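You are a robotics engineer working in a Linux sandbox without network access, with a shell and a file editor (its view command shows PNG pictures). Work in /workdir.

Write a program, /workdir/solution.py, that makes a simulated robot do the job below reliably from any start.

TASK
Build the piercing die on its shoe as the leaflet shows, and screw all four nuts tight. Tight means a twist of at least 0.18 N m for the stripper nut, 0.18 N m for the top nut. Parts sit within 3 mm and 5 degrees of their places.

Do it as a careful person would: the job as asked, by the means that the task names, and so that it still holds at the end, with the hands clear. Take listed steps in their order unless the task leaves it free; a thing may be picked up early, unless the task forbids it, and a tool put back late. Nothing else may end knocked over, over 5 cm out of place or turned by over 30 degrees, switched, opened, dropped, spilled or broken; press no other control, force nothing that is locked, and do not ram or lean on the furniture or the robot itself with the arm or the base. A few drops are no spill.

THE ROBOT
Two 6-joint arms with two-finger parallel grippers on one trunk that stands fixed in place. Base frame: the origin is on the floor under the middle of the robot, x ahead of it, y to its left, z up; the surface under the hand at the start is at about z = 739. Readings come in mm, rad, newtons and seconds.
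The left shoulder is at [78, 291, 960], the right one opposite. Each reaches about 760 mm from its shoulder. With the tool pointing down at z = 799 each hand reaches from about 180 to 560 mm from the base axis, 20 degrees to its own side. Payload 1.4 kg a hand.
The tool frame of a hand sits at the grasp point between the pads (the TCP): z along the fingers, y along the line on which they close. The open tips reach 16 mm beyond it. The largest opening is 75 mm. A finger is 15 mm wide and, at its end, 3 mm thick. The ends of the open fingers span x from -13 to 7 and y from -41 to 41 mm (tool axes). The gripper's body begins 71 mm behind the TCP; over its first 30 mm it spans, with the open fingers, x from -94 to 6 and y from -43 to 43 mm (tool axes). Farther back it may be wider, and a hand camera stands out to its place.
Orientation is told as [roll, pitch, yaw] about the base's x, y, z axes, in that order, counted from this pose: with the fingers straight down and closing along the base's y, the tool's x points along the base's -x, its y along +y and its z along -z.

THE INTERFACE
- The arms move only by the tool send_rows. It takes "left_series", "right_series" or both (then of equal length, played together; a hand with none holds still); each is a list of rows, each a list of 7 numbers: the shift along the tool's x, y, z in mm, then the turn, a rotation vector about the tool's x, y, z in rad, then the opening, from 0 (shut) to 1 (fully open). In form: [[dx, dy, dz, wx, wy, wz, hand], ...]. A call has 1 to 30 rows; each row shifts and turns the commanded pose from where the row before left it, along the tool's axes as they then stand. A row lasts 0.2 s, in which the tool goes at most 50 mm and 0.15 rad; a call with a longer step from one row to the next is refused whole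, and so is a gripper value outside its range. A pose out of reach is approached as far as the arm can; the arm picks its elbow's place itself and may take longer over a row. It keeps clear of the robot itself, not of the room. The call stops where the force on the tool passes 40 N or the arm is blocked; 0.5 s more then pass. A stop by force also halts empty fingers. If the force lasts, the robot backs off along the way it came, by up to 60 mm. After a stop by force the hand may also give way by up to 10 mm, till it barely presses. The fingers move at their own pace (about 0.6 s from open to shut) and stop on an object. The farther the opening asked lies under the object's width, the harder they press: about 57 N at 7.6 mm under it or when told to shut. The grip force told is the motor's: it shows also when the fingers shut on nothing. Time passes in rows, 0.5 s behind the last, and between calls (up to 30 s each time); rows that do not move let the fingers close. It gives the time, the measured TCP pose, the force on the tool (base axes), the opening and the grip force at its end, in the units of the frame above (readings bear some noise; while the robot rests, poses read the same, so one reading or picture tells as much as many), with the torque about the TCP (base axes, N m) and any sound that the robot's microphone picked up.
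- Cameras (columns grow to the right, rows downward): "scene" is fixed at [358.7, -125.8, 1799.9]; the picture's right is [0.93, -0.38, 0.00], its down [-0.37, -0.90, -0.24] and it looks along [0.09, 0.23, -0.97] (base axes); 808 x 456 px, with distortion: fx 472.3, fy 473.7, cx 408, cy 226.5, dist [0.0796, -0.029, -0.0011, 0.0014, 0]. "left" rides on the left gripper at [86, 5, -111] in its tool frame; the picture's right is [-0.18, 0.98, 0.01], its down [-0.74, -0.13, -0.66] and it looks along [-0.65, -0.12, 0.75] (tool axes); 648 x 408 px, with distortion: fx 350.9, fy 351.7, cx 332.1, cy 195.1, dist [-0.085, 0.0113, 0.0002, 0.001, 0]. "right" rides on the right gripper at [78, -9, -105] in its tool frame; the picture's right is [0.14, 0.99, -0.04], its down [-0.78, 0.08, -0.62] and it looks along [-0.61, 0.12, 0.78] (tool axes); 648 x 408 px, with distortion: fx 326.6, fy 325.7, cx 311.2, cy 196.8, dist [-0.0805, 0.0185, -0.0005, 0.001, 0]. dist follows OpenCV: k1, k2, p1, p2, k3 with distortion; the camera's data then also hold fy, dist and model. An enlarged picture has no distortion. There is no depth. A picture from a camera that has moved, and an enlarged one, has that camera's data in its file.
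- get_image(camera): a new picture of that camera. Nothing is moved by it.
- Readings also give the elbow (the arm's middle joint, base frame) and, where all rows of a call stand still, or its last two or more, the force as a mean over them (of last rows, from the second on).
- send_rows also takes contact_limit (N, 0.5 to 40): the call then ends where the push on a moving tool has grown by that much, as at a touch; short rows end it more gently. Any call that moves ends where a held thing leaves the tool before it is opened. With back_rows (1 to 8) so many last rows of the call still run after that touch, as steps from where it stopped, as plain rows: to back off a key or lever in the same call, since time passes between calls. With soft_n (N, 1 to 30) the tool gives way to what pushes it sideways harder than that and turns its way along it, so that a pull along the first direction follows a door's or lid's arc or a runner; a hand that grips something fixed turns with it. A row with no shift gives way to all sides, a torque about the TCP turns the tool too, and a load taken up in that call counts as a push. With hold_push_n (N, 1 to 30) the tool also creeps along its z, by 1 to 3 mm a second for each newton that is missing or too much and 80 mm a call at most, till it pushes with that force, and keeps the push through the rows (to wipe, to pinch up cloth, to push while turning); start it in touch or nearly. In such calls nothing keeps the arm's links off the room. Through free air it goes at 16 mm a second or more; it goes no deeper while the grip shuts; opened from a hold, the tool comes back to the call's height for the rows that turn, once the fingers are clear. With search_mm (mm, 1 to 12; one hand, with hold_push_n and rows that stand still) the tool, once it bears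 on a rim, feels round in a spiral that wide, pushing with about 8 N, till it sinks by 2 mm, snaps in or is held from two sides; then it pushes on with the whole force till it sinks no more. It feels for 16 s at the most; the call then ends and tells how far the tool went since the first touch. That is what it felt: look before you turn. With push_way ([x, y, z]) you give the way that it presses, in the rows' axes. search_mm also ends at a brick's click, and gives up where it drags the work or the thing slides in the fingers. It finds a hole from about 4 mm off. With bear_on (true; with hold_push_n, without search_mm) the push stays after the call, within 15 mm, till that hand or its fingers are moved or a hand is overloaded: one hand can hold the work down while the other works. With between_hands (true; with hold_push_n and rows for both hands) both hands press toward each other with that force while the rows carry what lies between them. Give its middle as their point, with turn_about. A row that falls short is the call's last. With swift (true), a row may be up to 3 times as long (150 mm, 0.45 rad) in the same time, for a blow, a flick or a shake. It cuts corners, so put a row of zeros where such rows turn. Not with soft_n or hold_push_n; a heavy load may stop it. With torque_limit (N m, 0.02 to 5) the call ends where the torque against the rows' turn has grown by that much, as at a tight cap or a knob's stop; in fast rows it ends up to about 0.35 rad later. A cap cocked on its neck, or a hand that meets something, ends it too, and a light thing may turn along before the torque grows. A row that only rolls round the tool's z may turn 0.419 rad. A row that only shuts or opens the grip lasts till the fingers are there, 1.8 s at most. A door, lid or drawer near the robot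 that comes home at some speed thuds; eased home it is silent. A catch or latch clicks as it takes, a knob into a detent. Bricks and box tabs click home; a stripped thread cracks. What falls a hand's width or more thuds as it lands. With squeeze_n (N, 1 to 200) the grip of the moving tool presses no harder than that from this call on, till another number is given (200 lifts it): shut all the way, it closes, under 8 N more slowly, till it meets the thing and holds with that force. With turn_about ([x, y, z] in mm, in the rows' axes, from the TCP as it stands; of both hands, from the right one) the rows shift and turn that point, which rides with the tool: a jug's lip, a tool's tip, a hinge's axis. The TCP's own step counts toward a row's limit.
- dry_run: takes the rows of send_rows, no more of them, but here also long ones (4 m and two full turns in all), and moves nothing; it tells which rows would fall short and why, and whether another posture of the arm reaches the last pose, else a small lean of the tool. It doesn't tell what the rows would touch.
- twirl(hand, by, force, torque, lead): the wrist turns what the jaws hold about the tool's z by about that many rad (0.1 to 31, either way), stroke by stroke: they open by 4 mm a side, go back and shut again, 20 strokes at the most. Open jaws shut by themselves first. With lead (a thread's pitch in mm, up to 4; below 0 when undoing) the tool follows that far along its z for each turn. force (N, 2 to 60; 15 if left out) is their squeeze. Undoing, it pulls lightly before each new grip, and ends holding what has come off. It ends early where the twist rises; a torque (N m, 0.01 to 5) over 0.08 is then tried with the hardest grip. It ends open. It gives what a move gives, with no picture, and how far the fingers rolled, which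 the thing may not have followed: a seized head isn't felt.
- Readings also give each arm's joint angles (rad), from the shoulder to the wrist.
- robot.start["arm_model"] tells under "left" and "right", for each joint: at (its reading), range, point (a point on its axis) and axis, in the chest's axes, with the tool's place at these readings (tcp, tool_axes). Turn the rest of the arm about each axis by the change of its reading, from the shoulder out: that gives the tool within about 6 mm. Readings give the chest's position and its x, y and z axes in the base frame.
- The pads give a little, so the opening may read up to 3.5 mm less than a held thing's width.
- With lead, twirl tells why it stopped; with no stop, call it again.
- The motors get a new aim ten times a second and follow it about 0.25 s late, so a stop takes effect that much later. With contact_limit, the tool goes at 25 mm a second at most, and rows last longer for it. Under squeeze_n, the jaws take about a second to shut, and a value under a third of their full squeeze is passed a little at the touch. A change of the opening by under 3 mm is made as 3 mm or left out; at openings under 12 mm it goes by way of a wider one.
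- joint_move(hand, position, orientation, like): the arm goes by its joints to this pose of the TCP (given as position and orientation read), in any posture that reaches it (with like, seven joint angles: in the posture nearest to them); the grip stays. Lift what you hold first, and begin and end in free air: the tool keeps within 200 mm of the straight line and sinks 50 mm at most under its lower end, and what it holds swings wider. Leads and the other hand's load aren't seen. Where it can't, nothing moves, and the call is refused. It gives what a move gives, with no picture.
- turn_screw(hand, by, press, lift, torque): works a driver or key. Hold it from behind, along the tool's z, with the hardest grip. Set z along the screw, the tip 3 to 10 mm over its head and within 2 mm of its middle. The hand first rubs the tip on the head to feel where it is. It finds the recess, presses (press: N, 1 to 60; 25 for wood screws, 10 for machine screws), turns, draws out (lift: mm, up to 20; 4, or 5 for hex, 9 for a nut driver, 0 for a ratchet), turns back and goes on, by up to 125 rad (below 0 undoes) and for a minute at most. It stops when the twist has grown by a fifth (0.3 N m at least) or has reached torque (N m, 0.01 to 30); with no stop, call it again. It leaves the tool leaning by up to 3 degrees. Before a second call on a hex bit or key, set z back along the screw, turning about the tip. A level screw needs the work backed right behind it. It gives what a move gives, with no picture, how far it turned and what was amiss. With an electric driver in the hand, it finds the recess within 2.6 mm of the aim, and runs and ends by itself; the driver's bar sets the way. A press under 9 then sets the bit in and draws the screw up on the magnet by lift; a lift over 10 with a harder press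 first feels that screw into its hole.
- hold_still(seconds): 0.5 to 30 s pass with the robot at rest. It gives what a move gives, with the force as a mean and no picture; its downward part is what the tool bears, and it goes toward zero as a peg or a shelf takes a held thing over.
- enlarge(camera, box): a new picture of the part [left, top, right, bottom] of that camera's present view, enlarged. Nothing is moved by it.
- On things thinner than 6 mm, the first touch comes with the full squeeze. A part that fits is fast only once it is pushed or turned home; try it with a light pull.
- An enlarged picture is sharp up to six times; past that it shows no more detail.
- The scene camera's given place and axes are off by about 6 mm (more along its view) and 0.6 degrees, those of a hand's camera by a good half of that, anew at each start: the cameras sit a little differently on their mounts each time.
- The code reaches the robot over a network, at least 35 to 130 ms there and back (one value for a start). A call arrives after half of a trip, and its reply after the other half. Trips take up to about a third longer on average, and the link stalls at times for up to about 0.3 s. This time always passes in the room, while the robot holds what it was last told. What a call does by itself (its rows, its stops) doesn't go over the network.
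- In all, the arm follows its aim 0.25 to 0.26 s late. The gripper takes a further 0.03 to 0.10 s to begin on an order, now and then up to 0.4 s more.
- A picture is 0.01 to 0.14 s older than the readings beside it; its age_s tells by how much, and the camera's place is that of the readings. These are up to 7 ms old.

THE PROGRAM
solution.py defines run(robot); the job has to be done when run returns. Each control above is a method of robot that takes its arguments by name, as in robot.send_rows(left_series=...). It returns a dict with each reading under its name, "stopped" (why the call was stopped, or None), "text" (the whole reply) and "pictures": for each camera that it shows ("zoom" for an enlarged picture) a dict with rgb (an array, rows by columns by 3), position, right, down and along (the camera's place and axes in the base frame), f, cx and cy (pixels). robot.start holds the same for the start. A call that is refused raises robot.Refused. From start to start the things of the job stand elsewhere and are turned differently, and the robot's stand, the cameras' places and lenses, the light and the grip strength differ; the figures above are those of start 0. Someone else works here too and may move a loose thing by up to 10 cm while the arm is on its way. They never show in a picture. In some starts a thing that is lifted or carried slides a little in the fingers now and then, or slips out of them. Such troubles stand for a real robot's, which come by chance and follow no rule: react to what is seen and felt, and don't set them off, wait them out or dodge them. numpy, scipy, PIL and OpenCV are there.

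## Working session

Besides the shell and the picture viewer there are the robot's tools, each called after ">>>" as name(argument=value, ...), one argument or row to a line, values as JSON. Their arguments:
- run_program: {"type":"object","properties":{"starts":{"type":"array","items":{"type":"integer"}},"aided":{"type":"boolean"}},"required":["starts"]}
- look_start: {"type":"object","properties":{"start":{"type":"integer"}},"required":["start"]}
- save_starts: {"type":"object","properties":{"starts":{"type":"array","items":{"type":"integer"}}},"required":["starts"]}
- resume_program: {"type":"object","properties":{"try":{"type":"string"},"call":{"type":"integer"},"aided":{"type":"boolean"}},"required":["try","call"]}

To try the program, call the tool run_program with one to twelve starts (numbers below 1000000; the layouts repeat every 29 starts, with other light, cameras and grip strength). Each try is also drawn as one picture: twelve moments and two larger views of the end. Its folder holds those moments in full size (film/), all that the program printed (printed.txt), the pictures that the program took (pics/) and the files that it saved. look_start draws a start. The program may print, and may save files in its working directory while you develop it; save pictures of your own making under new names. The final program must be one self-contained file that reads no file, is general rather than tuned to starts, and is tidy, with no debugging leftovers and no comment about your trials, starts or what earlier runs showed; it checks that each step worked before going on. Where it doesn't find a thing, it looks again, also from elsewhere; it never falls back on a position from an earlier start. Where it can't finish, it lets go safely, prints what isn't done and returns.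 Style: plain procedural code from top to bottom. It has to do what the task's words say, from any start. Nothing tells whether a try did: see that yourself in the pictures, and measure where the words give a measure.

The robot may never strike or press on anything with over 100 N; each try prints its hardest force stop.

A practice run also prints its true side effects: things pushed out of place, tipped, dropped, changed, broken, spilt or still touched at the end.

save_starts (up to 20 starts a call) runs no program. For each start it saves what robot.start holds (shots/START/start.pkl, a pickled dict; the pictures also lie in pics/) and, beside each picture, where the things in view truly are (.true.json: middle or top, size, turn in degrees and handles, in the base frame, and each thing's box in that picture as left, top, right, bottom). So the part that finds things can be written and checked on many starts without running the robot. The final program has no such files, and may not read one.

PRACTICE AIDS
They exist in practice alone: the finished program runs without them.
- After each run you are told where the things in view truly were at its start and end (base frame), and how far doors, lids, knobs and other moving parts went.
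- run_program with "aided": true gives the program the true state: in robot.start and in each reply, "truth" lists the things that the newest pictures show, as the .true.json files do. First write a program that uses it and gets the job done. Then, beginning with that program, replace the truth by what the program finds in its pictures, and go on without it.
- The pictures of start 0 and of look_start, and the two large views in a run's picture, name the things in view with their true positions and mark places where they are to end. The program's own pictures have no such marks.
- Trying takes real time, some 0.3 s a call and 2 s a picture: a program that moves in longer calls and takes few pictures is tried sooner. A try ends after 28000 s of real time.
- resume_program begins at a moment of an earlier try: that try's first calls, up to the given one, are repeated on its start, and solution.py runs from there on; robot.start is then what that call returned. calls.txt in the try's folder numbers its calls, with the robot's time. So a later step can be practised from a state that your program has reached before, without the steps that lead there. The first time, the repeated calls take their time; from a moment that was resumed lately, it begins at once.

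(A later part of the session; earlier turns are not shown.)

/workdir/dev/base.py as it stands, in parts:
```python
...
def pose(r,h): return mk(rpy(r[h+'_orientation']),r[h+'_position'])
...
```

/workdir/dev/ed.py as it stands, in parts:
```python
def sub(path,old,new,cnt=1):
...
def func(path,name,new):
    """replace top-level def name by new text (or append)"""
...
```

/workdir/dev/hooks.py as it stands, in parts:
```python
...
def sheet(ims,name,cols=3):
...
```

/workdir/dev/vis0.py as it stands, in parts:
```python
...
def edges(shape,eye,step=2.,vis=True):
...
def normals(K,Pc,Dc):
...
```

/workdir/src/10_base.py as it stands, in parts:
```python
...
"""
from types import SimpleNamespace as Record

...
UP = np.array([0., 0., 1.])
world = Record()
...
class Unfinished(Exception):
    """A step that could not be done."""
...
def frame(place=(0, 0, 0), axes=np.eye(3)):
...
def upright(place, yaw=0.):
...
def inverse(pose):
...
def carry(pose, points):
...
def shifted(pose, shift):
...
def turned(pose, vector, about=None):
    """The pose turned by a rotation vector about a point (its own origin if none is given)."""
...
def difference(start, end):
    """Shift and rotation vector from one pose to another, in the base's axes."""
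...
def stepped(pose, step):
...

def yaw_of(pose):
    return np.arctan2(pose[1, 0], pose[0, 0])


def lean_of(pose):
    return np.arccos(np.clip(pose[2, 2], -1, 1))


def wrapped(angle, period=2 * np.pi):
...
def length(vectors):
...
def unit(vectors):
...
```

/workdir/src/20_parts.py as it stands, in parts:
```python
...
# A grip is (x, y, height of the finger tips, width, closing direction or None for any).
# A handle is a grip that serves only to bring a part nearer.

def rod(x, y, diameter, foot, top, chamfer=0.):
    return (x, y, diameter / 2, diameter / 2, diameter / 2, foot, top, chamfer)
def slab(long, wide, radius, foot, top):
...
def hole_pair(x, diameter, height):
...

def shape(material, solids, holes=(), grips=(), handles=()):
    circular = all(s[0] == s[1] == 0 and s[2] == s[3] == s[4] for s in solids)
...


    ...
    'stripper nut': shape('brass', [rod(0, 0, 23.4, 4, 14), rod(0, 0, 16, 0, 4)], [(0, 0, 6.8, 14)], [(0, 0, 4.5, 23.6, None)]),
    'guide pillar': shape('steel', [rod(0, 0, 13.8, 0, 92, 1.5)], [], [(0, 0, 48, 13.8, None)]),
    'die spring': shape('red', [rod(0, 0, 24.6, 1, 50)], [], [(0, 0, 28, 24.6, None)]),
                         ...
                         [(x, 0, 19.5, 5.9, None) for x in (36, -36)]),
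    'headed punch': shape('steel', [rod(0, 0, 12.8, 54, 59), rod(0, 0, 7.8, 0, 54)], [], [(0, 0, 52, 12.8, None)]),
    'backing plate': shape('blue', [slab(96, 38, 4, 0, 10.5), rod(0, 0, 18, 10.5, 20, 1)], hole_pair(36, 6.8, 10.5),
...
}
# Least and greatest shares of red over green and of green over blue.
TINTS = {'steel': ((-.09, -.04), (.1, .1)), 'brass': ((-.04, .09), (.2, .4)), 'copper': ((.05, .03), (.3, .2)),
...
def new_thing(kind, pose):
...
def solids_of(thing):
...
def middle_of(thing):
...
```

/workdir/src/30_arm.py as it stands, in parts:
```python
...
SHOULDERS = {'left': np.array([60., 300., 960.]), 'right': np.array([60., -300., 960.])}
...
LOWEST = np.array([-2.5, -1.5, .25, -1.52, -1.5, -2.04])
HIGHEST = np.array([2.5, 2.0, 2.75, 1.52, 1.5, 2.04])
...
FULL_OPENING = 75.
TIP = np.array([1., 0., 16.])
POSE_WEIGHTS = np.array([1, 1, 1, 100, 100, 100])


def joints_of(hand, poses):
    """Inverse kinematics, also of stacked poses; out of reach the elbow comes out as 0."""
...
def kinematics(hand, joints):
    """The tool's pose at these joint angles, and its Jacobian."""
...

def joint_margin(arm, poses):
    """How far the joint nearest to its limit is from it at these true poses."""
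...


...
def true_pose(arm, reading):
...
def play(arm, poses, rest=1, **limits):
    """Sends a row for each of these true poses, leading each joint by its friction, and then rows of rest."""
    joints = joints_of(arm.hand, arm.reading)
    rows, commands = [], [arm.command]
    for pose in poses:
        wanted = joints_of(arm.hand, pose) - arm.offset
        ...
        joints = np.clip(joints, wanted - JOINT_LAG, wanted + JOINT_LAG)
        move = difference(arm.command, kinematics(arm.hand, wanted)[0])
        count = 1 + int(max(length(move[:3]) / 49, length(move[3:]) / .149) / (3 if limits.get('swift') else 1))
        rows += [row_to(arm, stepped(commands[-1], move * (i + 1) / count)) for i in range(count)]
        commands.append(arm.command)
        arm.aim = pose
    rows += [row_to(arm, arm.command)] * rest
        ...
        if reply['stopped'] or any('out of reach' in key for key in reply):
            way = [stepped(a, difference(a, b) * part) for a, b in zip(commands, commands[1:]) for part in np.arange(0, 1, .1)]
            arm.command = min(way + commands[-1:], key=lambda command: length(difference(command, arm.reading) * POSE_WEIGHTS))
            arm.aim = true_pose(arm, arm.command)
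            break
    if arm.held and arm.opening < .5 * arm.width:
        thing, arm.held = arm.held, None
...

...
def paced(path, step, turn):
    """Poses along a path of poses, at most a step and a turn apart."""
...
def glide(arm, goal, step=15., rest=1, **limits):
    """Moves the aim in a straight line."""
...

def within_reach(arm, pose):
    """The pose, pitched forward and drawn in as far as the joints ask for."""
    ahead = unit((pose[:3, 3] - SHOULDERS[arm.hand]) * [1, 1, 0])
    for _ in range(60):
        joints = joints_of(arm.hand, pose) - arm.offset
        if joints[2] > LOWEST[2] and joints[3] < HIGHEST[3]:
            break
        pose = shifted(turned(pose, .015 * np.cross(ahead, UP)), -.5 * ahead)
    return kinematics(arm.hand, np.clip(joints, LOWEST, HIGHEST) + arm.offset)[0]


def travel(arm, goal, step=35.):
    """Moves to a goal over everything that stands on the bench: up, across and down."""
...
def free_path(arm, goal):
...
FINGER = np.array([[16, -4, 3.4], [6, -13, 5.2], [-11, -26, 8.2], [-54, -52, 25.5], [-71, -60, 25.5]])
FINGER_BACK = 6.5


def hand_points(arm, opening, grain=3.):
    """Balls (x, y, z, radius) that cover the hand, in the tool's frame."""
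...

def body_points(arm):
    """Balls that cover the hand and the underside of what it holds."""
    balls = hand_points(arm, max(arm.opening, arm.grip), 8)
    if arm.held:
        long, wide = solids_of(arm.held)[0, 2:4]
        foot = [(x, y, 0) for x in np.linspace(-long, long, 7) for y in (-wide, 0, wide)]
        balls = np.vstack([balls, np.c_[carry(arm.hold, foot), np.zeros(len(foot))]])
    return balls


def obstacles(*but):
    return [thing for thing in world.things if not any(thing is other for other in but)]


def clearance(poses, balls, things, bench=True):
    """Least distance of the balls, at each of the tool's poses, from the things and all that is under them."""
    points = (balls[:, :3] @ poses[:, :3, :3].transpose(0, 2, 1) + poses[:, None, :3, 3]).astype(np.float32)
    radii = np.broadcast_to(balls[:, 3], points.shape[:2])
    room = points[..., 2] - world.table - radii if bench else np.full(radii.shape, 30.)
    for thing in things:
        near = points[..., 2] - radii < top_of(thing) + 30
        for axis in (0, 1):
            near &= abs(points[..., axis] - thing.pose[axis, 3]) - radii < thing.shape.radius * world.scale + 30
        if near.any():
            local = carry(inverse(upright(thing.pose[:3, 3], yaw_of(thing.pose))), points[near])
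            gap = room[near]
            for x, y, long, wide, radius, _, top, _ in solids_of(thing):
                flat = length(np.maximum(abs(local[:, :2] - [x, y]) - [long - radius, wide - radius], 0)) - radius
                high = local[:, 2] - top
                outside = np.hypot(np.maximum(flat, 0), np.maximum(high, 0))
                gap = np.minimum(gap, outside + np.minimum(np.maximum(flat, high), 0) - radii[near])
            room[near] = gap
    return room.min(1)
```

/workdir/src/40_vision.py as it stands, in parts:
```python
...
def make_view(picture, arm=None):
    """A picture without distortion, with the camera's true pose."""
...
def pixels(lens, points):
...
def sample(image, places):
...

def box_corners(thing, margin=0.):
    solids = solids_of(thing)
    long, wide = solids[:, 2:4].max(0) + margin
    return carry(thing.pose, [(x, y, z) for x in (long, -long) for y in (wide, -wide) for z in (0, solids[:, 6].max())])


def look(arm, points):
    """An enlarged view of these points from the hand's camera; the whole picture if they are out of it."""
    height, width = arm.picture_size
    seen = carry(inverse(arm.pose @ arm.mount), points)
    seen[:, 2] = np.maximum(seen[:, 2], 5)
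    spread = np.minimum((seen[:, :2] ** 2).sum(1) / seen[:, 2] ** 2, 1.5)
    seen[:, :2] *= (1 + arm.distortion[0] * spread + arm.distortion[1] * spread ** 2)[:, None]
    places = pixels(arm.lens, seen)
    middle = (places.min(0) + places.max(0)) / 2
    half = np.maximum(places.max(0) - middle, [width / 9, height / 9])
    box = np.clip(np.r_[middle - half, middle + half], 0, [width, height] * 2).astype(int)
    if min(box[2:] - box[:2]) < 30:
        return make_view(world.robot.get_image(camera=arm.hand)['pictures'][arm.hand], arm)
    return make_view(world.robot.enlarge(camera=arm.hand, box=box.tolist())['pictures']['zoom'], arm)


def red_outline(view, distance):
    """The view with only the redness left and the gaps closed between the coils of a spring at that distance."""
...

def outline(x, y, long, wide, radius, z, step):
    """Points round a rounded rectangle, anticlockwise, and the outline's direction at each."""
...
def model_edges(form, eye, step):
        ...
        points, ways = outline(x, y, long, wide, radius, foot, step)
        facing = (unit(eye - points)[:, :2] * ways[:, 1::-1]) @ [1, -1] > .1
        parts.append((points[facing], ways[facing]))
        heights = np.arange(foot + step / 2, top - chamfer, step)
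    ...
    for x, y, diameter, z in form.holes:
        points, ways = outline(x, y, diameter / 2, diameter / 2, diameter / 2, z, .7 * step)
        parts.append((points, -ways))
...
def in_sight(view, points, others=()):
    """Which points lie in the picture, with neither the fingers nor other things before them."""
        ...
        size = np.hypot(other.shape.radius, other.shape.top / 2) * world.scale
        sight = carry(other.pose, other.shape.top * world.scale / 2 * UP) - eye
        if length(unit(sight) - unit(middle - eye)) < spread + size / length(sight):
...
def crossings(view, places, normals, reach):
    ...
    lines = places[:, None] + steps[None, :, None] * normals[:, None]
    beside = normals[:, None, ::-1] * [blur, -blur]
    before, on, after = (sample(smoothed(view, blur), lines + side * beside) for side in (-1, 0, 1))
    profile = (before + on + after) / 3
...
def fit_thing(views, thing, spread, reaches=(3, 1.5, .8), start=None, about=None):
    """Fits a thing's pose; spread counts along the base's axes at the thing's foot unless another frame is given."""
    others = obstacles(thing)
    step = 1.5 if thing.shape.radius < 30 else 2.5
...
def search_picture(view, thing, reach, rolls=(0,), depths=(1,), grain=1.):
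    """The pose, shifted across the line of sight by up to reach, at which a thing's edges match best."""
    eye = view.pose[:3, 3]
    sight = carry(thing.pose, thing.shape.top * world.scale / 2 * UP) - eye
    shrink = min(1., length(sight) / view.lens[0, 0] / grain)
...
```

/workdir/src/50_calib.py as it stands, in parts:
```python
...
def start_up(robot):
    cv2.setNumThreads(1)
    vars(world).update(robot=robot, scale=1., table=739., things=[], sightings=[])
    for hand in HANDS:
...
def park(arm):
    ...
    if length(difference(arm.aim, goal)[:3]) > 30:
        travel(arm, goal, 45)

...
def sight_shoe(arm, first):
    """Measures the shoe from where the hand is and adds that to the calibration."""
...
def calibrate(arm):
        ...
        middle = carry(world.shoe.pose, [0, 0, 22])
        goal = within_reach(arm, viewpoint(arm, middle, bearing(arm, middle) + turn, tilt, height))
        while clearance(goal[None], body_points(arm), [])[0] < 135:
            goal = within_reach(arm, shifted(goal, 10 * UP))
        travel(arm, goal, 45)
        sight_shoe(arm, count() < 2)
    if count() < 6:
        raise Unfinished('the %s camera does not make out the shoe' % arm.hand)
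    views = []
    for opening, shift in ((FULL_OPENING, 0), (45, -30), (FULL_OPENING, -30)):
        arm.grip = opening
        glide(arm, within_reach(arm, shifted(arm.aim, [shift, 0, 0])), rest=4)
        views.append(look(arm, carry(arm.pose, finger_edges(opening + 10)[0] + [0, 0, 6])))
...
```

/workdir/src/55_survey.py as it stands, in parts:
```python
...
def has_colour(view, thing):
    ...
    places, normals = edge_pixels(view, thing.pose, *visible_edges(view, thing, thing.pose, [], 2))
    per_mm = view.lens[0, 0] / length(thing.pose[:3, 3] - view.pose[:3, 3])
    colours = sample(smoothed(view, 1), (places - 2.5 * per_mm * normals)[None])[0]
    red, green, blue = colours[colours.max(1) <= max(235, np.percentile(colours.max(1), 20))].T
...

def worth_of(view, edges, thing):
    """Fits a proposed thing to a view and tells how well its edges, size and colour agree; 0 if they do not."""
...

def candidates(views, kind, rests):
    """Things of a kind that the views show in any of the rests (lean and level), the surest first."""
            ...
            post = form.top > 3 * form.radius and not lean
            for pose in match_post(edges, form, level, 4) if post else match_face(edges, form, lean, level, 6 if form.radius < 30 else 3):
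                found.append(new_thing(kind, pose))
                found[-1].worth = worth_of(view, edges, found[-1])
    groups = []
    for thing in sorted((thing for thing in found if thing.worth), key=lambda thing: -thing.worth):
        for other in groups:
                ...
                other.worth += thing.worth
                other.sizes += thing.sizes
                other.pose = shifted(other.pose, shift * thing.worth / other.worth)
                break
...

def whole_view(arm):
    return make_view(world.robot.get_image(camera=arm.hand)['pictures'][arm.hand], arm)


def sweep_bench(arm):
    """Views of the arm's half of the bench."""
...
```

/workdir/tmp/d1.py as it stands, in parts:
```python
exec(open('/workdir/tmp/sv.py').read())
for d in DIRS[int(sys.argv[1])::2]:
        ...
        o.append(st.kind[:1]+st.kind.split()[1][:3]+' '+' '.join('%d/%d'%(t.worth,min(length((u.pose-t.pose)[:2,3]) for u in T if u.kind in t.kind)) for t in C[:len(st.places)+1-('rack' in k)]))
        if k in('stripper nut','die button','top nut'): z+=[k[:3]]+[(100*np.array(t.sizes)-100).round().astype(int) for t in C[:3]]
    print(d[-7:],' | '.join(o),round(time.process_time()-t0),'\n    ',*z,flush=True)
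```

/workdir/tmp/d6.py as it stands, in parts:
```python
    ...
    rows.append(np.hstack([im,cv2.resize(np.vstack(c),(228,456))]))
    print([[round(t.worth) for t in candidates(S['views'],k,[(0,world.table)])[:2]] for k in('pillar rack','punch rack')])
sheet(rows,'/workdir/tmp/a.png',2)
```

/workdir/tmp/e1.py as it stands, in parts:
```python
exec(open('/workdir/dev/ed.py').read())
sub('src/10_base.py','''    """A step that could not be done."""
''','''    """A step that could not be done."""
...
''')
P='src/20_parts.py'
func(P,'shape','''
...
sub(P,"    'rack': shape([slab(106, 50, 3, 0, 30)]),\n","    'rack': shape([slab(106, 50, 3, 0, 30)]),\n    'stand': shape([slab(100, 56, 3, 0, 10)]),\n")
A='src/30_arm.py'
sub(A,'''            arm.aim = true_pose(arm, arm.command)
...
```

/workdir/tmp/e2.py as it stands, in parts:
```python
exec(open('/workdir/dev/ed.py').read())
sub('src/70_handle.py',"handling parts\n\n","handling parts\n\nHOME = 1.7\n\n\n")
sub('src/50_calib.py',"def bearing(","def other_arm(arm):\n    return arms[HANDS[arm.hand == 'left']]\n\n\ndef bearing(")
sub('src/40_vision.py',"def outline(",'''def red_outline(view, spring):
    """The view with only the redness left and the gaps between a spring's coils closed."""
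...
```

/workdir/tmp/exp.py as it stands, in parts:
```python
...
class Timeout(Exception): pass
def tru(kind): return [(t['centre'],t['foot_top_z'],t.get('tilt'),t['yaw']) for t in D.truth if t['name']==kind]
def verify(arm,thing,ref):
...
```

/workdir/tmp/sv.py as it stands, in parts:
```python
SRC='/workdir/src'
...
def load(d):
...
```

View /workdir/tmp/a.png

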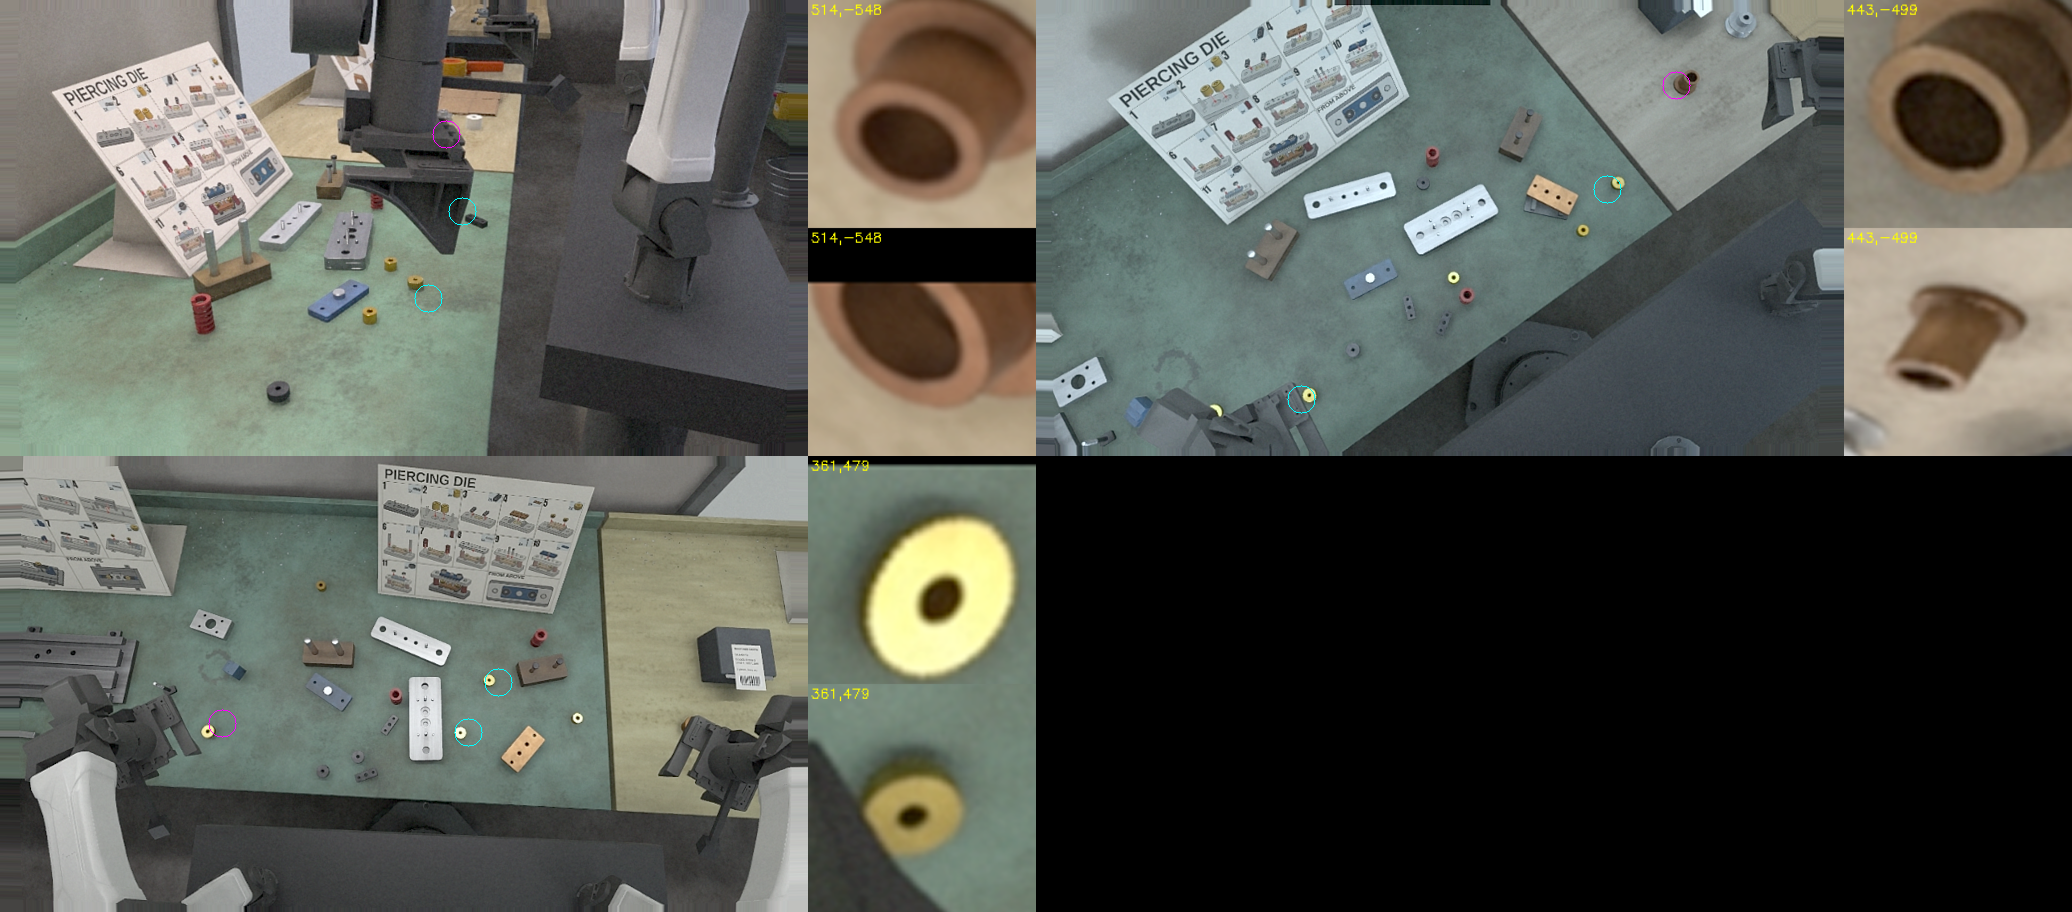

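```bash
cd /workdir && cat > tmp/d7.py <<'E'
exec(open('/workdir/tmp/sv.py').read())
for d in DIRS:
    S=load(d);T=world.things;world.things=[world.shoe];k=max(S['truth'][0]['size'])/172;o=[]
    for n in('guide pillar','headed punch'):
        a,b=[t for t in S['truth'] if t['name']==n];o+=[length(np.subtract(a['centre'],b['centre']))/k,(a['foot_top_z'][0]-S['truth'][0]['foot_top_z'][0])/k]
    r=[t for t in T if t.kind=='rack'][1];r.shape=SHAPES['punch rack'];z=[]
    for v in S['views']:
        if in_sight(v,box_corners(r)).sum()>5:
            f=fit_thing([v],r,[4,4,.3,.01,.01,.06],(4,2,1),search_picture(v,r,12))
            P=match_face(v,r.shape,0,world.table,8);e=[length((p-f.pose)[:2,3]) for p in P]
            z.append('%.2f r%d e%d %s'%(f.share,np.argmin(e),min(e),'' if has_colour(v,new_thing('punch rack',f.pose)) else 'COL'))
    print(d[-3:],np.array(o),z)
E
python3 tmp/d7.py
```

```text
rt0 [53.6   8.   50.25  8.  ] ['0.72 r0 e1 ', '0.49 r0 e5 ', '0.77 r6 e2 ', '0.49 r4 e298 ']
rt1 [54.37  7.86 50.14  7.86] ['0.76 r7 e19 ', '0.73 r3 e2 ', '0.76 r0 e1 ', '0.72 r0 e2 ']
t17 [53.32  7.91 49.58  7.91] ['0.74 r5 e1 ', '0.78 r1 e0 ', '0.70 r6 e140 ']
rt2 [53.57  8.46 49.89  8.46] ['0.62 r2 e12 ', '0.65 r2 e1 ']
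rt3 [53.81  7.69 50.13  7.69] ['0.81 r2 e0 ', '0.78 r0 e2 ']
rt5 [53.93  7.39 49.67  7.39] ['0.69 r4 e2 ', '0.87 r2 e1 ']
rt8 [54.68  7.25 51.02  7.25] ['0.79 r4 e1 ', '0.74 r1 e0 ']
rt9 [54.86  8.37 50.74  8.37] ['0.80 r0 e17 ', '0.84 r2 e41 ']
```

```bash
cd /workdir && python3 - <<'E'
exec(open('/workdir/dev/ed.py').read())
func('src/55_survey.py','worth_of','''
def worth_of(view, edges, thing, sway):
    """Fits a proposed thing to a view and tells how well its edges, colour and size agree; 0 if they do not."""
    if not has_colour(view, thing):
        return 0
    if max(thing.shape.radius, thing.shape.top) > 30:
        thing.pose = at_height(search_picture(edges, thing, 16, grain=1.5), view, thing.pose[2, 3])
    fit = fit_thing([edges], thing, [4, 4, .3, sway, sway, .06], (4, 2, 1))
    thing.pose = fit.pose
    if fit.share < .5 or fit.count < 40:
        return 0
    free = fit_thing([edges], thing, [30, 30, 30, .01, .01, .02], (1.5, 1))
    size = length(fit.pose[:3, 3] - view.pose[:3, 3]) / length(free.pose[:3, 3] - view.pose[:3, 3])
    return (fit.share - .45) ** 2 * fit.count * np.exp(-(max(size - 1, .95 - size, 0) / .025) ** 2)


def at_height(pose, view, height):
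    """The pose moved to a height along a view's line of sight."""
    sight = pose[:3, 3] - view.pose[:3, 3]
    return shifted(pose, sight * (height - pose[2, 3]) / sight[2])
''')
sub('src/55_survey.py',"def candidates(views, kind, rests):","def candidates(views, kind, rests, sway=.01):")
sub('src/55_survey.py',"worth_of(view, edges, found[-1])","worth_of(view, edges, found[-1], sway)")
sub('src/55_survey.py',"6 if form.radius < 30 else 3)","8)")
sub('src/55_survey.py',"                other.sizes += thing.sizes\n","")
sub('src/55_survey.py',"if thing.worth), key","if thing.worth > .3), key")
sub('src/55_survey.py',"""    per_mm = view.lens[0, 0] / length(thing.pose[:3, 3] - view.pose[:3, 3])
    colours""","""    if len(places) < 20:
        return False
    per_mm = view.lens[0, 0] / length(thing.pose[:3, 3] - view.pose[:3, 3])
    colours""")
sub('tmp/d1.py',"        if k in(","        if 0 and k in(")
sub('tmp/d1.py',",'\\n    ',*z","")
E
python3 tmp/d1.py 0 > tmp/o0 & python3 tmp/d1.py 1; wait; cat tmp/o0
```

```text
_start1 dbut 57/5 53/7 | sgui 84/5 28/8 | spla 60/7 | snut 47/196 29/5 | gpil 120/4 6/329 | dspr 2/13 1/3 | ppla 230/4 0/473 | hpun 101/5 5/326 | bpla 111/8 | tnut 75/7 37/606 19
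_start2 dbut 48/7 45/1 | sgui 71/5 43/6 | spla 103/4 3/27 | snut 33/149 17/4 | gpil 14/8 | dspr 76/1 43/2 | ppla 165/1 | hpun 15/5 | bpla 20/7 | tnut 17/251 15/6 20
_start5 dbut 67/4 43/4 | sgui 73/4 24/4 | spla 126/7 6/26 | snut 41/7 34/4 1/479 | gpil 107/1 | dspr 62/3 24/6 | ppla 216/2 | hpun 70/2 3/18 | bpla 94/4 | tnut 25/428 13/5 23
_start9 dbut 44/9 26/2 | sgui 68/3 57/2 | spla 83/6 | snut 57/7 39/141 3/634 | gpil 109/2 | dspr 15/2 13/4 | ppla 243/1 | hpun 20/10 1/5 | bpla 122/3 | tnut 56/3 43/80 18
_start0 dbut 79/3 44/5 4/24 | sgui 63/6 48/4 | spla 147/1 8/20 | snut 50/223 44/5 0/733 | gpil 50/6 0/261 | dspr 19/9 10/6 | ppla 162/3 | hpun 53/1 | bpla 33/8 | tnut 45/8 37/181 20
start17 dbut 70/3 53/5 | sgui 110/6 65/2 0/23 | spla 74/2 3/23 | snut 83/454 23/12 | gpil 35/8 2/290 | dspr 56/5 | ppla 169/4 3/115 | hpun 46/0 5/283 | bpla 85/7 | tnut 58/7 55/165 20
_start3 dbut 84/3 36/3 | sgui 47/1 9/11 | spla 92/2 | snut 53/157 34/5 | gpil 95/6 2/178 | dspr 49/1 34/2 | ppla 208/2 | hpun 61/2 | bpla 125/4 | tnut 44/2 42/279 0/878 23
_start8 dbut 57/4 48/6 | sgui 68/5 39/3 | spla 123/4 1/25 | snut 65/674 15/6 4/927 | gpil 47/7 | dspr 166/2 19/2 | ppla 137/4 7/496 | hpun 98/3 2/14 | bpla 99/3 | tnut 86/323 18/8 22
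```

```bash
cd /workdir && ls shots/0 shots/0/* | head -20 | tr '\n' ' '; python3 - <<'E'
import json,glob,collections
c=collections.Counter();ex={}
for f in glob.glob('/workdir/shots/**/*.true.json',recursive=True)+glob.glob('/workdir/pics/*.true.json'):
    d=json.load(open(f)); L=d if isinstance(d,list) else d.get('things',d)
    for t in L: c[t['name']]+=1;ex[t['name']]=t
print(c)
E
cat tmp/reach4.py | head -30; cat > tmp/d8.py <<'E'
exec(open('/workdir/tmp/sv.py').read())
ims=[]
for s in range(20):
    st=pickle.load(open(f'/workdir/shots/{s}/start.pkl','rb'));v=make_view(st['pictures']['scene'])
    X,Y=np.meshgrid(np.arange(900,200,-2.5),np.arange(500,-500,-2.5),indexing='ij')
    im=sample(v.rgb,pixels(v.lens,carry(inverse(v.pose),np.dstack([X,Y,X*0+739]))))
    for x in(500,600,700): im[int((900-x)/2.5),::6]=(255,0,0)
    cv2.putText(im,str(s),(3,14),0,.5,(255,255,0));ims.append(im)
sheet(ims,'/workdir/tmp/a.png',5)
E
python3 tmp/d8.py
```

```text
shots/0/start.pkl  shots/0: pics start.pkl  shots/0/pics: 000_left.json 000_left.png 000_left.true.json 000_right.json 000_right.png 000_right.true.json 000_scene.json 000_scene.png 000_scene.true.json Counter({'die button': 150, 'strip guide': 150, 'guide pillar': 150, 'die spring': 150, 'headed punch': 150, 'die shoe': 75, 'stripper plate': 75, 'punch plate': 75, 'backing plate': 75, 'stripper nut': 75, 'top nut': 75})
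exec(open('/workdir/tmp/reach.py').read().split("if __name")[0])
for s in range(20):
    load(s);k=world.scale;out=[];t0=time.time()
    world.bench=cv2.convexHull(np.array([t.pose[:2,3] for t in world.things],np.float32))
    tl=lambda g:'%s%d:%.0f'%(g.arm.hand[0],round(np.degrees(np.arcsin(-g.frame[2,0]))),g.cost)
    for st in STEPS:
        for x in sorted(st.places,key=lambda x:-carry(world.shoe.pose,[x,0,0])[0]):
            base=world.shoe.pose@frame([0,0,0 if st.base=='shoe' else 72*k]);goal=base@frame(np.array([x,0,st.home])*k)
            c=[t for t in world.things if t.kind==st.kind and t.seat is None]
            if not c: t=new_thing(st.kind,goal);t.seat=1;world.things.append(t);continue
            sh=4*(st.kind=='headed punch');rise=(st.entry-st.home)*k+12-sh;gl=shifted(goal,sh*UP)
            G=[best_grasp(t,gl,rise) for t in c]
            i=int(np.argmin([g.cost if g else 1e9 for g in G]));g=G[i];t=c[i]
            o=st.kind.split()[0][:1]+st.kind.split()[1][:2]+'='+(tl(g) if g else 'NONE')
            if g and st.kind=='die button': o+='@%d'%round(np.degrees(wrapped(yaw_of(inverse(base)@g.goal@g.frame),np.pi)))
            if not g or g.cost>12: r=best_relay(t,gl,rise);o+='>R'+(tl(r) if r else 'NONE')
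            if not g or g.cost>7 or st.kind=='die button': out.append(o)
            t.pose=goal;t.seat=1
    print(s,' '.join(out),'%.0fs'%(time.time()-t0))
```

View /workdir/tmp/a.png

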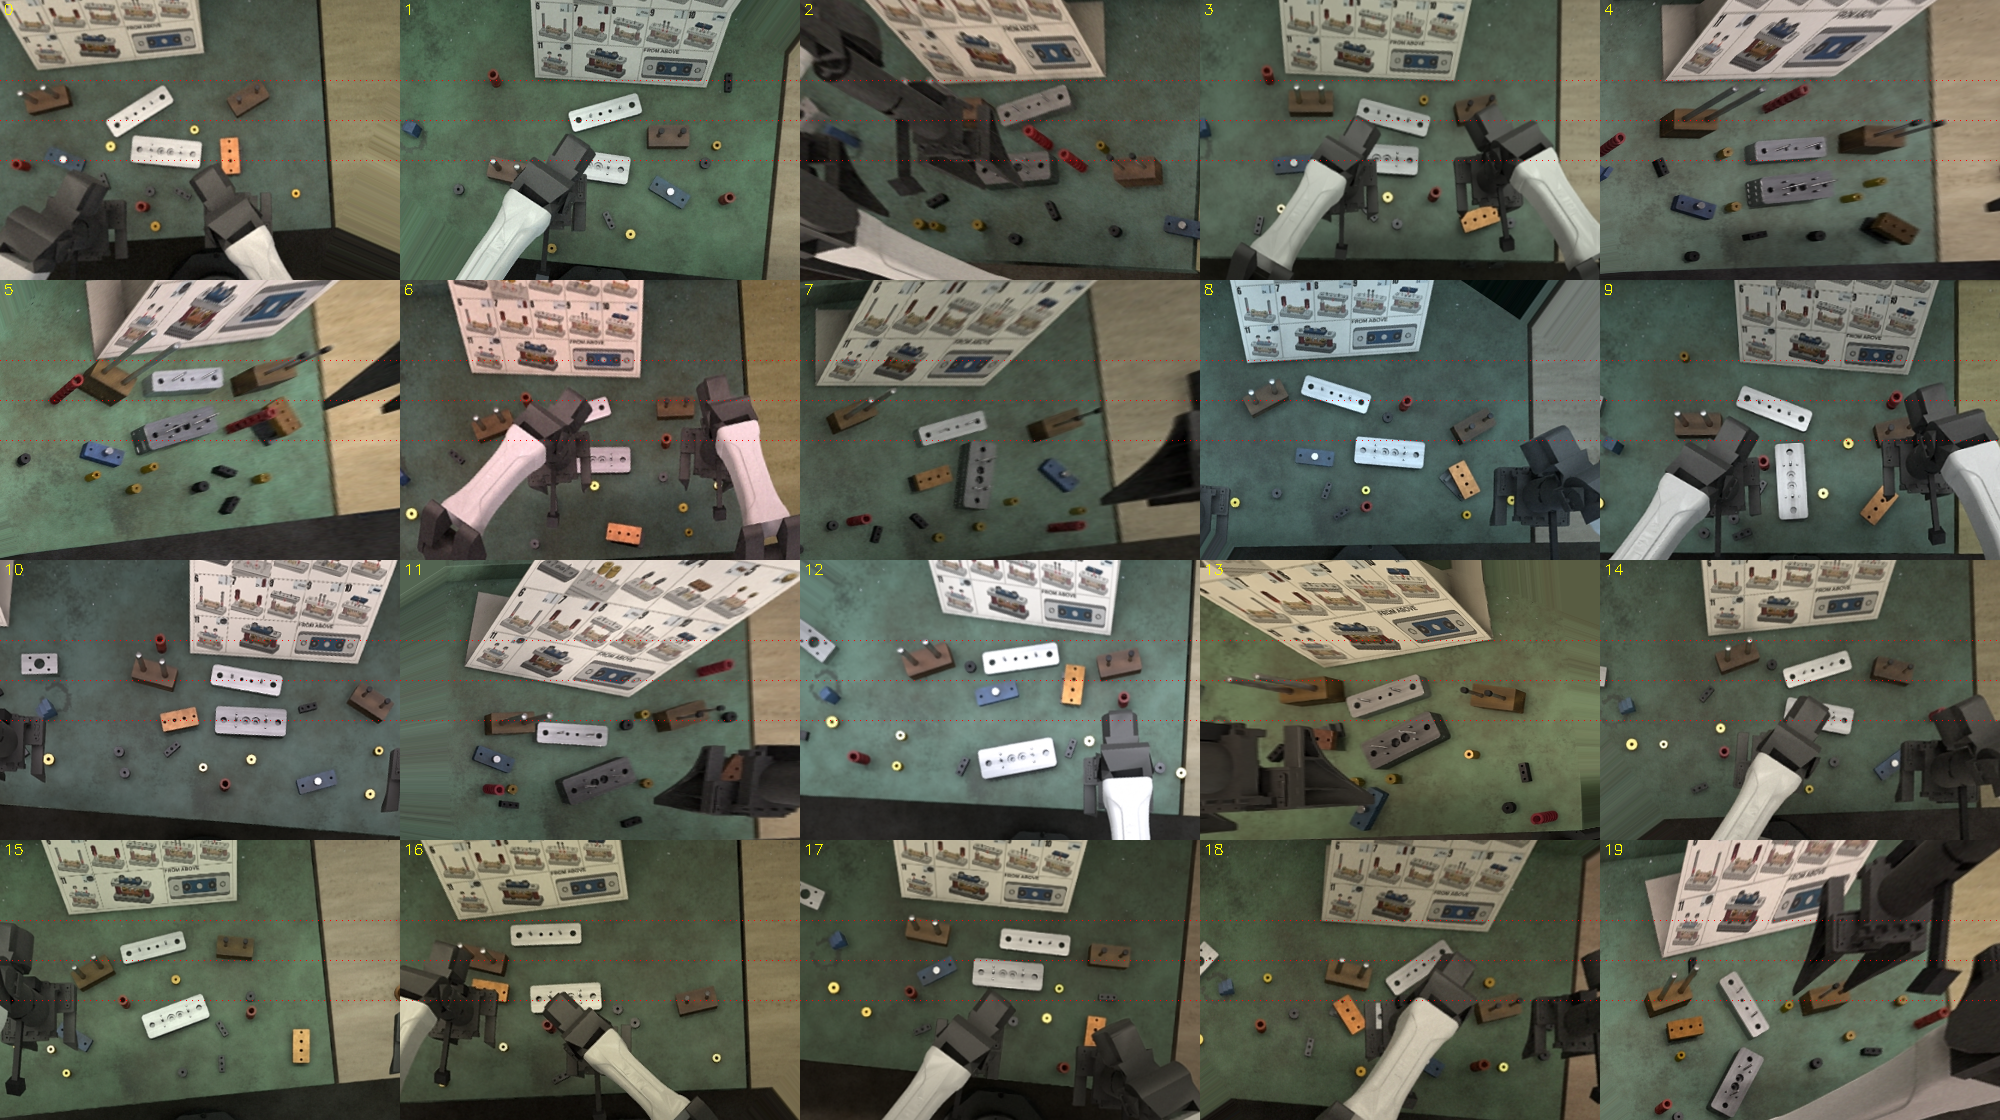

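```bash
cd /workdir && cp -r src tmp/src_030 && python3 - <<'E'
exec(open('/workdir/dev/ed.py').read())
# ---- base / parts
func('src/10_base.py','yaw_of','''
def yaw_of(pose):
    return np.arctan2(-pose[0, 1], pose[1, 1])


def level(pose):
    return upright(pose[:3, 3], yaw_of(pose))
''')
func('src/70_handle.py','level','')
func('src/40_vision.py','box_corners','')
func('src/20_parts.py','top_of','''
def box_corners(thing, margin=0.):
    long, wide = solids_of(thing)[:, 2:4].max(0)
    corners = carry(thing.pose, [(x, y, z) for x in (long, -long) for y in (wide, -wide) for z in (0, thing.shape.top * world.scale)])
    return corners + 1.4 * margin * unit((corners - middle_of(thing)) * [1, 1, 0])


def top_of(thing):
    return box_corners(thing)[:, 2].max()


def fitted(kind=None):
    return [thing for thing in world.things if thing.seat is not None and kind in (None, thing.kind)]


def loose(kind):
    return [thing for thing in world.things if thing.kind == kind and thing.seat is None]


def obstacles(*but):
    return [thing for thing in world.things if not any(thing is other for other in but)]
''')
func('src/70_handle.py','fitted','');func('src/30_arm.py','obstacles','')
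s=open('src/20_parts.py').read()
i=s.index("def shape(");j=s.index("# Least and greatest")
s=s[:i]+'''def shape(material, solids, holes=(), grips=(), handles=(), waist=None):
    return Record(material=material, solids=np.array(solids, float), holes=list(holes), grips=list(grips), handles=list(handles),
                  waist=waist, circular=all(s[0] == s[1] == 0 and s[2] == s[3] == s[4] for s in solids),
                  top=max(s[6] for s in solids), radius=max(np.hypot(s[2] - s[4], s[3] - s[4]) + s[4] for s in solids))


ACROSS, ALONG = 0., np.pi / 2
SHAPES = {
    'shoe': shape('steel', [slab(172, 66, 8, 0, 22)] + [rod(x, 0, 5.9, 22, 48.3, 1.1) for x in (36, -36)]
                  + [rod(x, y, 5, 22, 29, 1.1) for x in (36, -36) for y in (15, -15)],
                  hole_pair(66, 14.6, 22) + hole_pair(12, 20.6, 22)),
    'die button': shape('brass', [rod(0, 0, 19.8, 0, 16)], [(0, 0, 8.6, 16)], [(0, 0, 10, 19.8, None)], waist=(9, 19.8)),
    'strip guide': shape('steel', [slab(16, 44, 1.5, 0, 11)], [(0, 0, 6.8, 11), (0, 15, 5.8, 11), (0, -15, 5.8, 11)],
                         [(0, 0, 3.5, 44, ACROSS), (0, 0, 3.5, 16, ALONG)], waist=(6, 44)),
    'stripper plate': shape('copper', [slab(88, 44, 3, 0, 8)], hole_pair(36, 6.8, 8) + hole_pair(12, 8.6, 8),
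                            [(0, 0, -2, 44, ACROSS), (0, 0, 3, 44, ACROSS)]),
    'stripper nut': shape('brass', [rod(0, 0, 23.4, 4, 14), rod(0, 0, 16, 0, 4)], [(0, 0, 6.8, 14)],
                          [(0, 0, 4.5, 23.6, None)], waist=(9, 23.6)),
    'guide pillar': shape('steel', [rod(0, 0, 13.8, 0, 92, 1.5)], [], [(0, 0, 48, 13.8, None)], waist=(62, 13.8)),
    'die spring': shape('red', [rod(0, 0, 24.6, 1, 50)], [], [(0, 0, 28, 24.6, None)], waist=(36, 24.6)),
    'punch plate': shape('steel', [slab(172, 50, 8, 0, 16)] + [rod(x, 0, 5.9, 16, 34, 1.1) for x in (36, -36)],
                         hole_pair(66, 14.6, 16) + hole_pair(12, 8.6, 16), [(0, 0, 3.5, 50, ACROSS)],
                         [(x, 0, 19.5, 5.9, None) for x in (36, -36)]),
    'headed punch': shape('steel', [rod(0, 0, 12.8, 54, 59), rod(0, 0, 7.8, 0, 54)], [], [(0, 0, 52.5, 12.8, None)], waist=(38, 7.8)),
    'backing plate': shape('blue', [slab(96, 38, 4, 0, 10.5), rod(0, 0, 18, 10.5, 20, 1)], hole_pair(36, 6.8, 10.5),
                           [(0, 0, 3.5, 38, ACROSS), (0, 0, 13.5, 18, None)]),
    'top nut': shape('steel', [rod(0, 0, 25.4, 4, 14), rod(0, 0, 16, 0, 4)], [(0, 0, 6.8, 14)],
                     [(0, 0, 4.5, 25.6, None)], waist=(9, 25.6)),
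    'pillar rack': shape('wood', [slab(103, 49.5, 2, 0, 28)] + [rod(x, 0, 13.8, 28, 100, 1.5) for x in (27, -27)]),
    'punch rack': shape('wood', [slab(95, 49.5, 2, 0, 28)] + [rod(x, 0, 7.8, 28, 62) for x in (25, -25)]
                        + [rod(x, 0, 12.8, 62, 67) for x in (25, -25)]),
    'rack': shape('wood', [slab(104, 50, 2, 0, 28.5)]),
    'stand': shape('steel', [slab(100, 56, 3, 0, 10)]),
}
RACKS = {'guide pillar': 'pillar rack', 'headed punch': 'punch rack'}
# Heights over the bench at which parts wait in their racks or on their stand.
PERCHES = {'guide pillar': 8, 'headed punch': 8, 'stripper plate': 16}
'''+s[j:]
s=s.replace("# A handle is a grip that serves only to bring a part nearer.\n","# A handle is a grip that serves only to bring a part nearer.\n# A waist is (height, width) of the place where a part is taken if it has fallen over.\n")
open('src/20_parts.py','w').write(s)

# ---- arm
func('src/30_arm.py','joint_margin','''
def joint_range(arm):
    """The true joint angles within which both they and the readings keep to the limits."""
    return LOWEST + np.maximum(arm.offset, 0), HIGHEST + np.minimum(arm.offset, 0)


def joint_margin(arm, poses):
    """How far the joint nearest to its limit is from it; for the elbow, 150 mm of reach count as 1."""
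    joints, (low, high) = joints_of(arm.hand, poses), joint_range(arm)
    return np.minimum(np.minimum(joints - low, high - joints).min(-1), .43 * (joints[..., 2] ** 2 - low[2] ** 2))
''')
sub('src/30_arm.py',"""            way = [stepped(a, difference(a, b) * part) for a, b in zip(commands, commands[1:]) for part in np.arange(0, 1, .1)]
            arm.command = min(way + commands[-1:], key=lambda command: length(difference(command, arm.reading) * POSE_WEIGHTS))
            arm.aim = true_pose(arm, arm.command)
            break
    if arm.held and arm.opening < .5 * arm.width:""","""            arm.command, arm.aim = arm.reading, arm.pose
            break
    if arm.held and (arm.opening < .5 * arm.width or 'left the tool' in str(reply['stopped'])):""")
sub('src/30_arm.py',"    rows, commands = [], [arm.command]\n","    rows = []\n")
sub('src/30_arm.py',"""        move = difference(arm.command, kinematics(arm.hand, wanted)[0])
""","""        start = arm.command
        move = difference(start, kinematics(arm.hand, wanted)[0])
""")
sub('src/30_arm.py',"stepped(commands[-1], move * (i + 1) / count)) for i in range(count)]\n        commands.append(arm.command)\n","stepped(start, move * (i + 1) / count)) for i in range(count)]\n")
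sub('src/30_arm.py',"POSE_WEIGHTS = np.array([1, 1, 1, 100, 100, 100])\n","")
func('src/30_arm.py','within_reach','''
def within_reach(arm, pose):
    """The pose, pitched forward and drawn in as far as the joints ask for."""
    ahead = unit((pose[:3, 3] - SHOULDERS[arm.hand]) * [1, 1, 0])
    low, high = joint_range(arm)
    for _ in range(60):
        joints = joints_of(arm.hand, pose)
        if joints[2] > low[2] and joints[3] < high[3]:
            break
        pose = shifted(turned(pose, .015 * np.cross(ahead, UP)), -.5 * ahead)
    return kinematics(arm.hand, np.clip(joints, low, high))[0]
''')
func('src/30_arm.py','travel','''
def travel(arm, goal):
    """Moves to a goal over everything that stands on the bench: up, across and down."""
    goal = within_reach(arm, goal)
    for _ in range(3):
        play(arm, paced(free_path(arm, goal), 20 if arm.held else 40, .13))
        if length(difference(arm.pose, goal)[:3]) < 14:
            arm.command = stepped(arm.command, difference(arm.aim, arm.pose) * .3)
            return
        arm.aim = arm.pose
    raise Unfinished('the %s arm is held up on its way' % arm.hand)
''')
func('src/30_arm.py','body_points','''
def body_points(arm):
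    """Balls that cover the hand and what it holds."""
    balls = hand_points(arm, max(arm.opening, arm.grip), 8)
    if arm.held:
        long, wide, _, _, top = solids_of(arm.held)[0, 2:7]
        faces = [(x, y, z) for x in np.linspace(-long, long, 7) for y in (-wide, 0, wide) for z in (0, top / 2, top)]
        balls = np.vstack([balls, np.c_[carry(arm.hold, faces), np.zeros(len(faces))]])
    return balls


def cover_of(thing):
    """A level pose and solids in its frame that cover a thing."""
    if lean_of(thing.pose) < .2:
        return level(thing.pose), solids_of(thing)
    pose = upright(middle_of(thing), yaw_of(thing.pose))
    long, wide, top = carry(inverse(pose), box_corners(thing)).max(0)
    return pose, np.array([slab(2 * long, 2 * wide, 0, 0, top)])


def beside(points, solid):
    """How far points lie outside a solid's outline."""
    x, y, long, wide, radius = solid[:5]
    past = abs(points[..., :2] - [x, y]) - [long - radius, wide - radius]
    return length(np.maximum(past, 0)) + np.minimum(past.max(-1), 0) - radius
''')
func('src/30_arm.py','clearance','''
def clearance(poses, balls, things, bench=True):
    """Least distance of the balls, at each of the tool's poses, from the trunk, the things and all that is under them."""
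    points = (balls[:, :3] @ poses[:, :3, :3].transpose(0, 2, 1) + poses[:, None, :3, 3]).astype(np.float32)
    radii = np.broadcast_to(balls[:, 3], points.shape[:2])
    room = points[..., 2] - world.table - radii if bench else np.full(radii.shape, 30.)
    for pose, solids in [(frame(), TRUNK)] + [cover_of(thing) for thing in things]:
        near = points[..., 2] - radii < pose[2, 3] + solids[:, 6].max() + 30
        extent = abs(pose[:2, :2]) @ (abs(solids[:, :2]) + solids[:, 2:4]).max(0)
        for axis in (0, 1):
            near &= abs(points[..., axis] - pose[axis, 3]) - radii < extent[axis] + 30
        if near.any():
            local = carry(inverse(pose), points[near])
            gap = room[near]
            for solid in solids:
                flat, high = beside(local, solid), local[:, 2] - solid[6]
                outside = np.hypot(np.maximum(flat, 0), np.maximum(high, 0))
                gap = np.minimum(gap, outside + np.minimum(np.maximum(flat, high), 0) - radii[near])
            room[near] = gap
    return room.min(1)
''')
sub('src/30_arm.py',"FINGER_BACK = 6.5\n","FINGER_BACK = 6.5\nTRUNK = np.array([slab(394, 940, 0, 0, 832)] + [rod(x, y, 156, 0, 1000) for x, y, _ in SHOULDERS.values()])\n")

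# ---- vision
sub('src/40_vision.py',"        facing = (unit(eye - points)[:, :2] * ways[:, 1::-1]) @ [1, -1] > .1\n","        facing = ((unit(eye - points)[:, :2] * ways[:, 1::-1]) @ [1, -1] > .1) | (eye[2] < foot)\n")
sub('src/40_vision.py',"diameter / 2, z, .7 * step)","diameter / 2, z if eye[2] > 0 else 0, .7 * step)")
sub('src/40_vision.py',"    beside = normals[:, None, ::-1]","    aside = normals[:, None, ::-1]");sub('src/40_vision.py',"side * beside","side * aside")
sub('src/40_vision.py',"        sight = carry(other.pose, other.shape.top * world.scale / 2 * UP) - eye","        sight = middle_of(other) - eye")
sub('src/40_vision.py',"    sight = carry(thing.pose, thing.shape.top * world.scale / 2 * UP) - eye","    sight = middle_of(thing) - eye")
sub('src/40_vision.py',"""        return make_view(world.robot.get_image(camera=arm.hand)['pictures'][arm.hand], arm)
""","""        return whole_view(arm)
""")
sub('src/40_vision.py',"def look(arm, points):","""def whole_view(arm):
    return make_view(world.robot.get_image(camera=arm.hand)['pictures'][arm.hand], arm)


def look(arm, points):""")
sub('src/40_vision.py',"def outline(x, y, long","""def look_at(arm, thing, points):
    \"\"\"An enlarged view of these points, made fit for finding a thing's edges.\"\"\"
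    view = look(arm, points)
    return red_outline(view, length(middle_of(thing) - view.pose[:3, 3])) if thing.shape.material == 'red' else view


def outline(x, y, long""")

# ---- calibration
sub('src/50_calib.py',"things=[], sightings=[])","things=[], sightings=[], bench=np.full(16, 1e3),\n                       chance=np.random.default_rng(0), variety=0.)")
sub('src/50_calib.py',"travel(arm, goal, 45)","travel(arm, goal)",9)
sub('src/50_calib.py',"""        while clearance(goal[None], body_points(arm), [])[0] < 135:
            goal = within_reach(arm, shifted(goal, 10 * UP))
        travel(arm, goal)
        sight_shoe(arm, count() < 2)
""","""        balls = body_points(arm)
        goal = within_reach(arm, shifted(goal, max(0, world.table + 138 - min(carry(goal, balls[:, :3])[:, 2] - balls[:, 3])) * UP))
        if clearance(goal[None], balls, [])[0] > 20:
            with suppress(Unfinished):
                travel(arm, goal)
                sight_shoe(arm, count() < 2)
""")
sub('src/50_calib.py',"""    for opening, shift in ((FULL_OPENING, 0), (45, -30), (FULL_OPENING, -30)):
        arm.grip = opening
        glide(arm, within_reach(arm, shifted(arm.aim, [shift, 0, 0])), rest=4)""","""    away = np.sign(420 - arm.pose[0, 3])
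    for opening, shift in ((FULL_OPENING, 0), (45, 30), (FULL_OPENING, 30)):
        arm.grip = opening
        glide(arm, within_reach(arm, shifted(arm.aim, [away * shift, 0, 0])), rest=4)""")
sub('src/10_base.py',"from types import","from contextlib import suppress\nfrom types import")
E
git init -q . 2>/dev/null; echo -e "runs\nshots\npics\ntmp\nstart0" > .gitignore; git add -A >/dev/null 2>&1; git -c user.name=a -c user.email=a@b commit -qm wip; echo ok
```

```text
okbash: git: command not found
```

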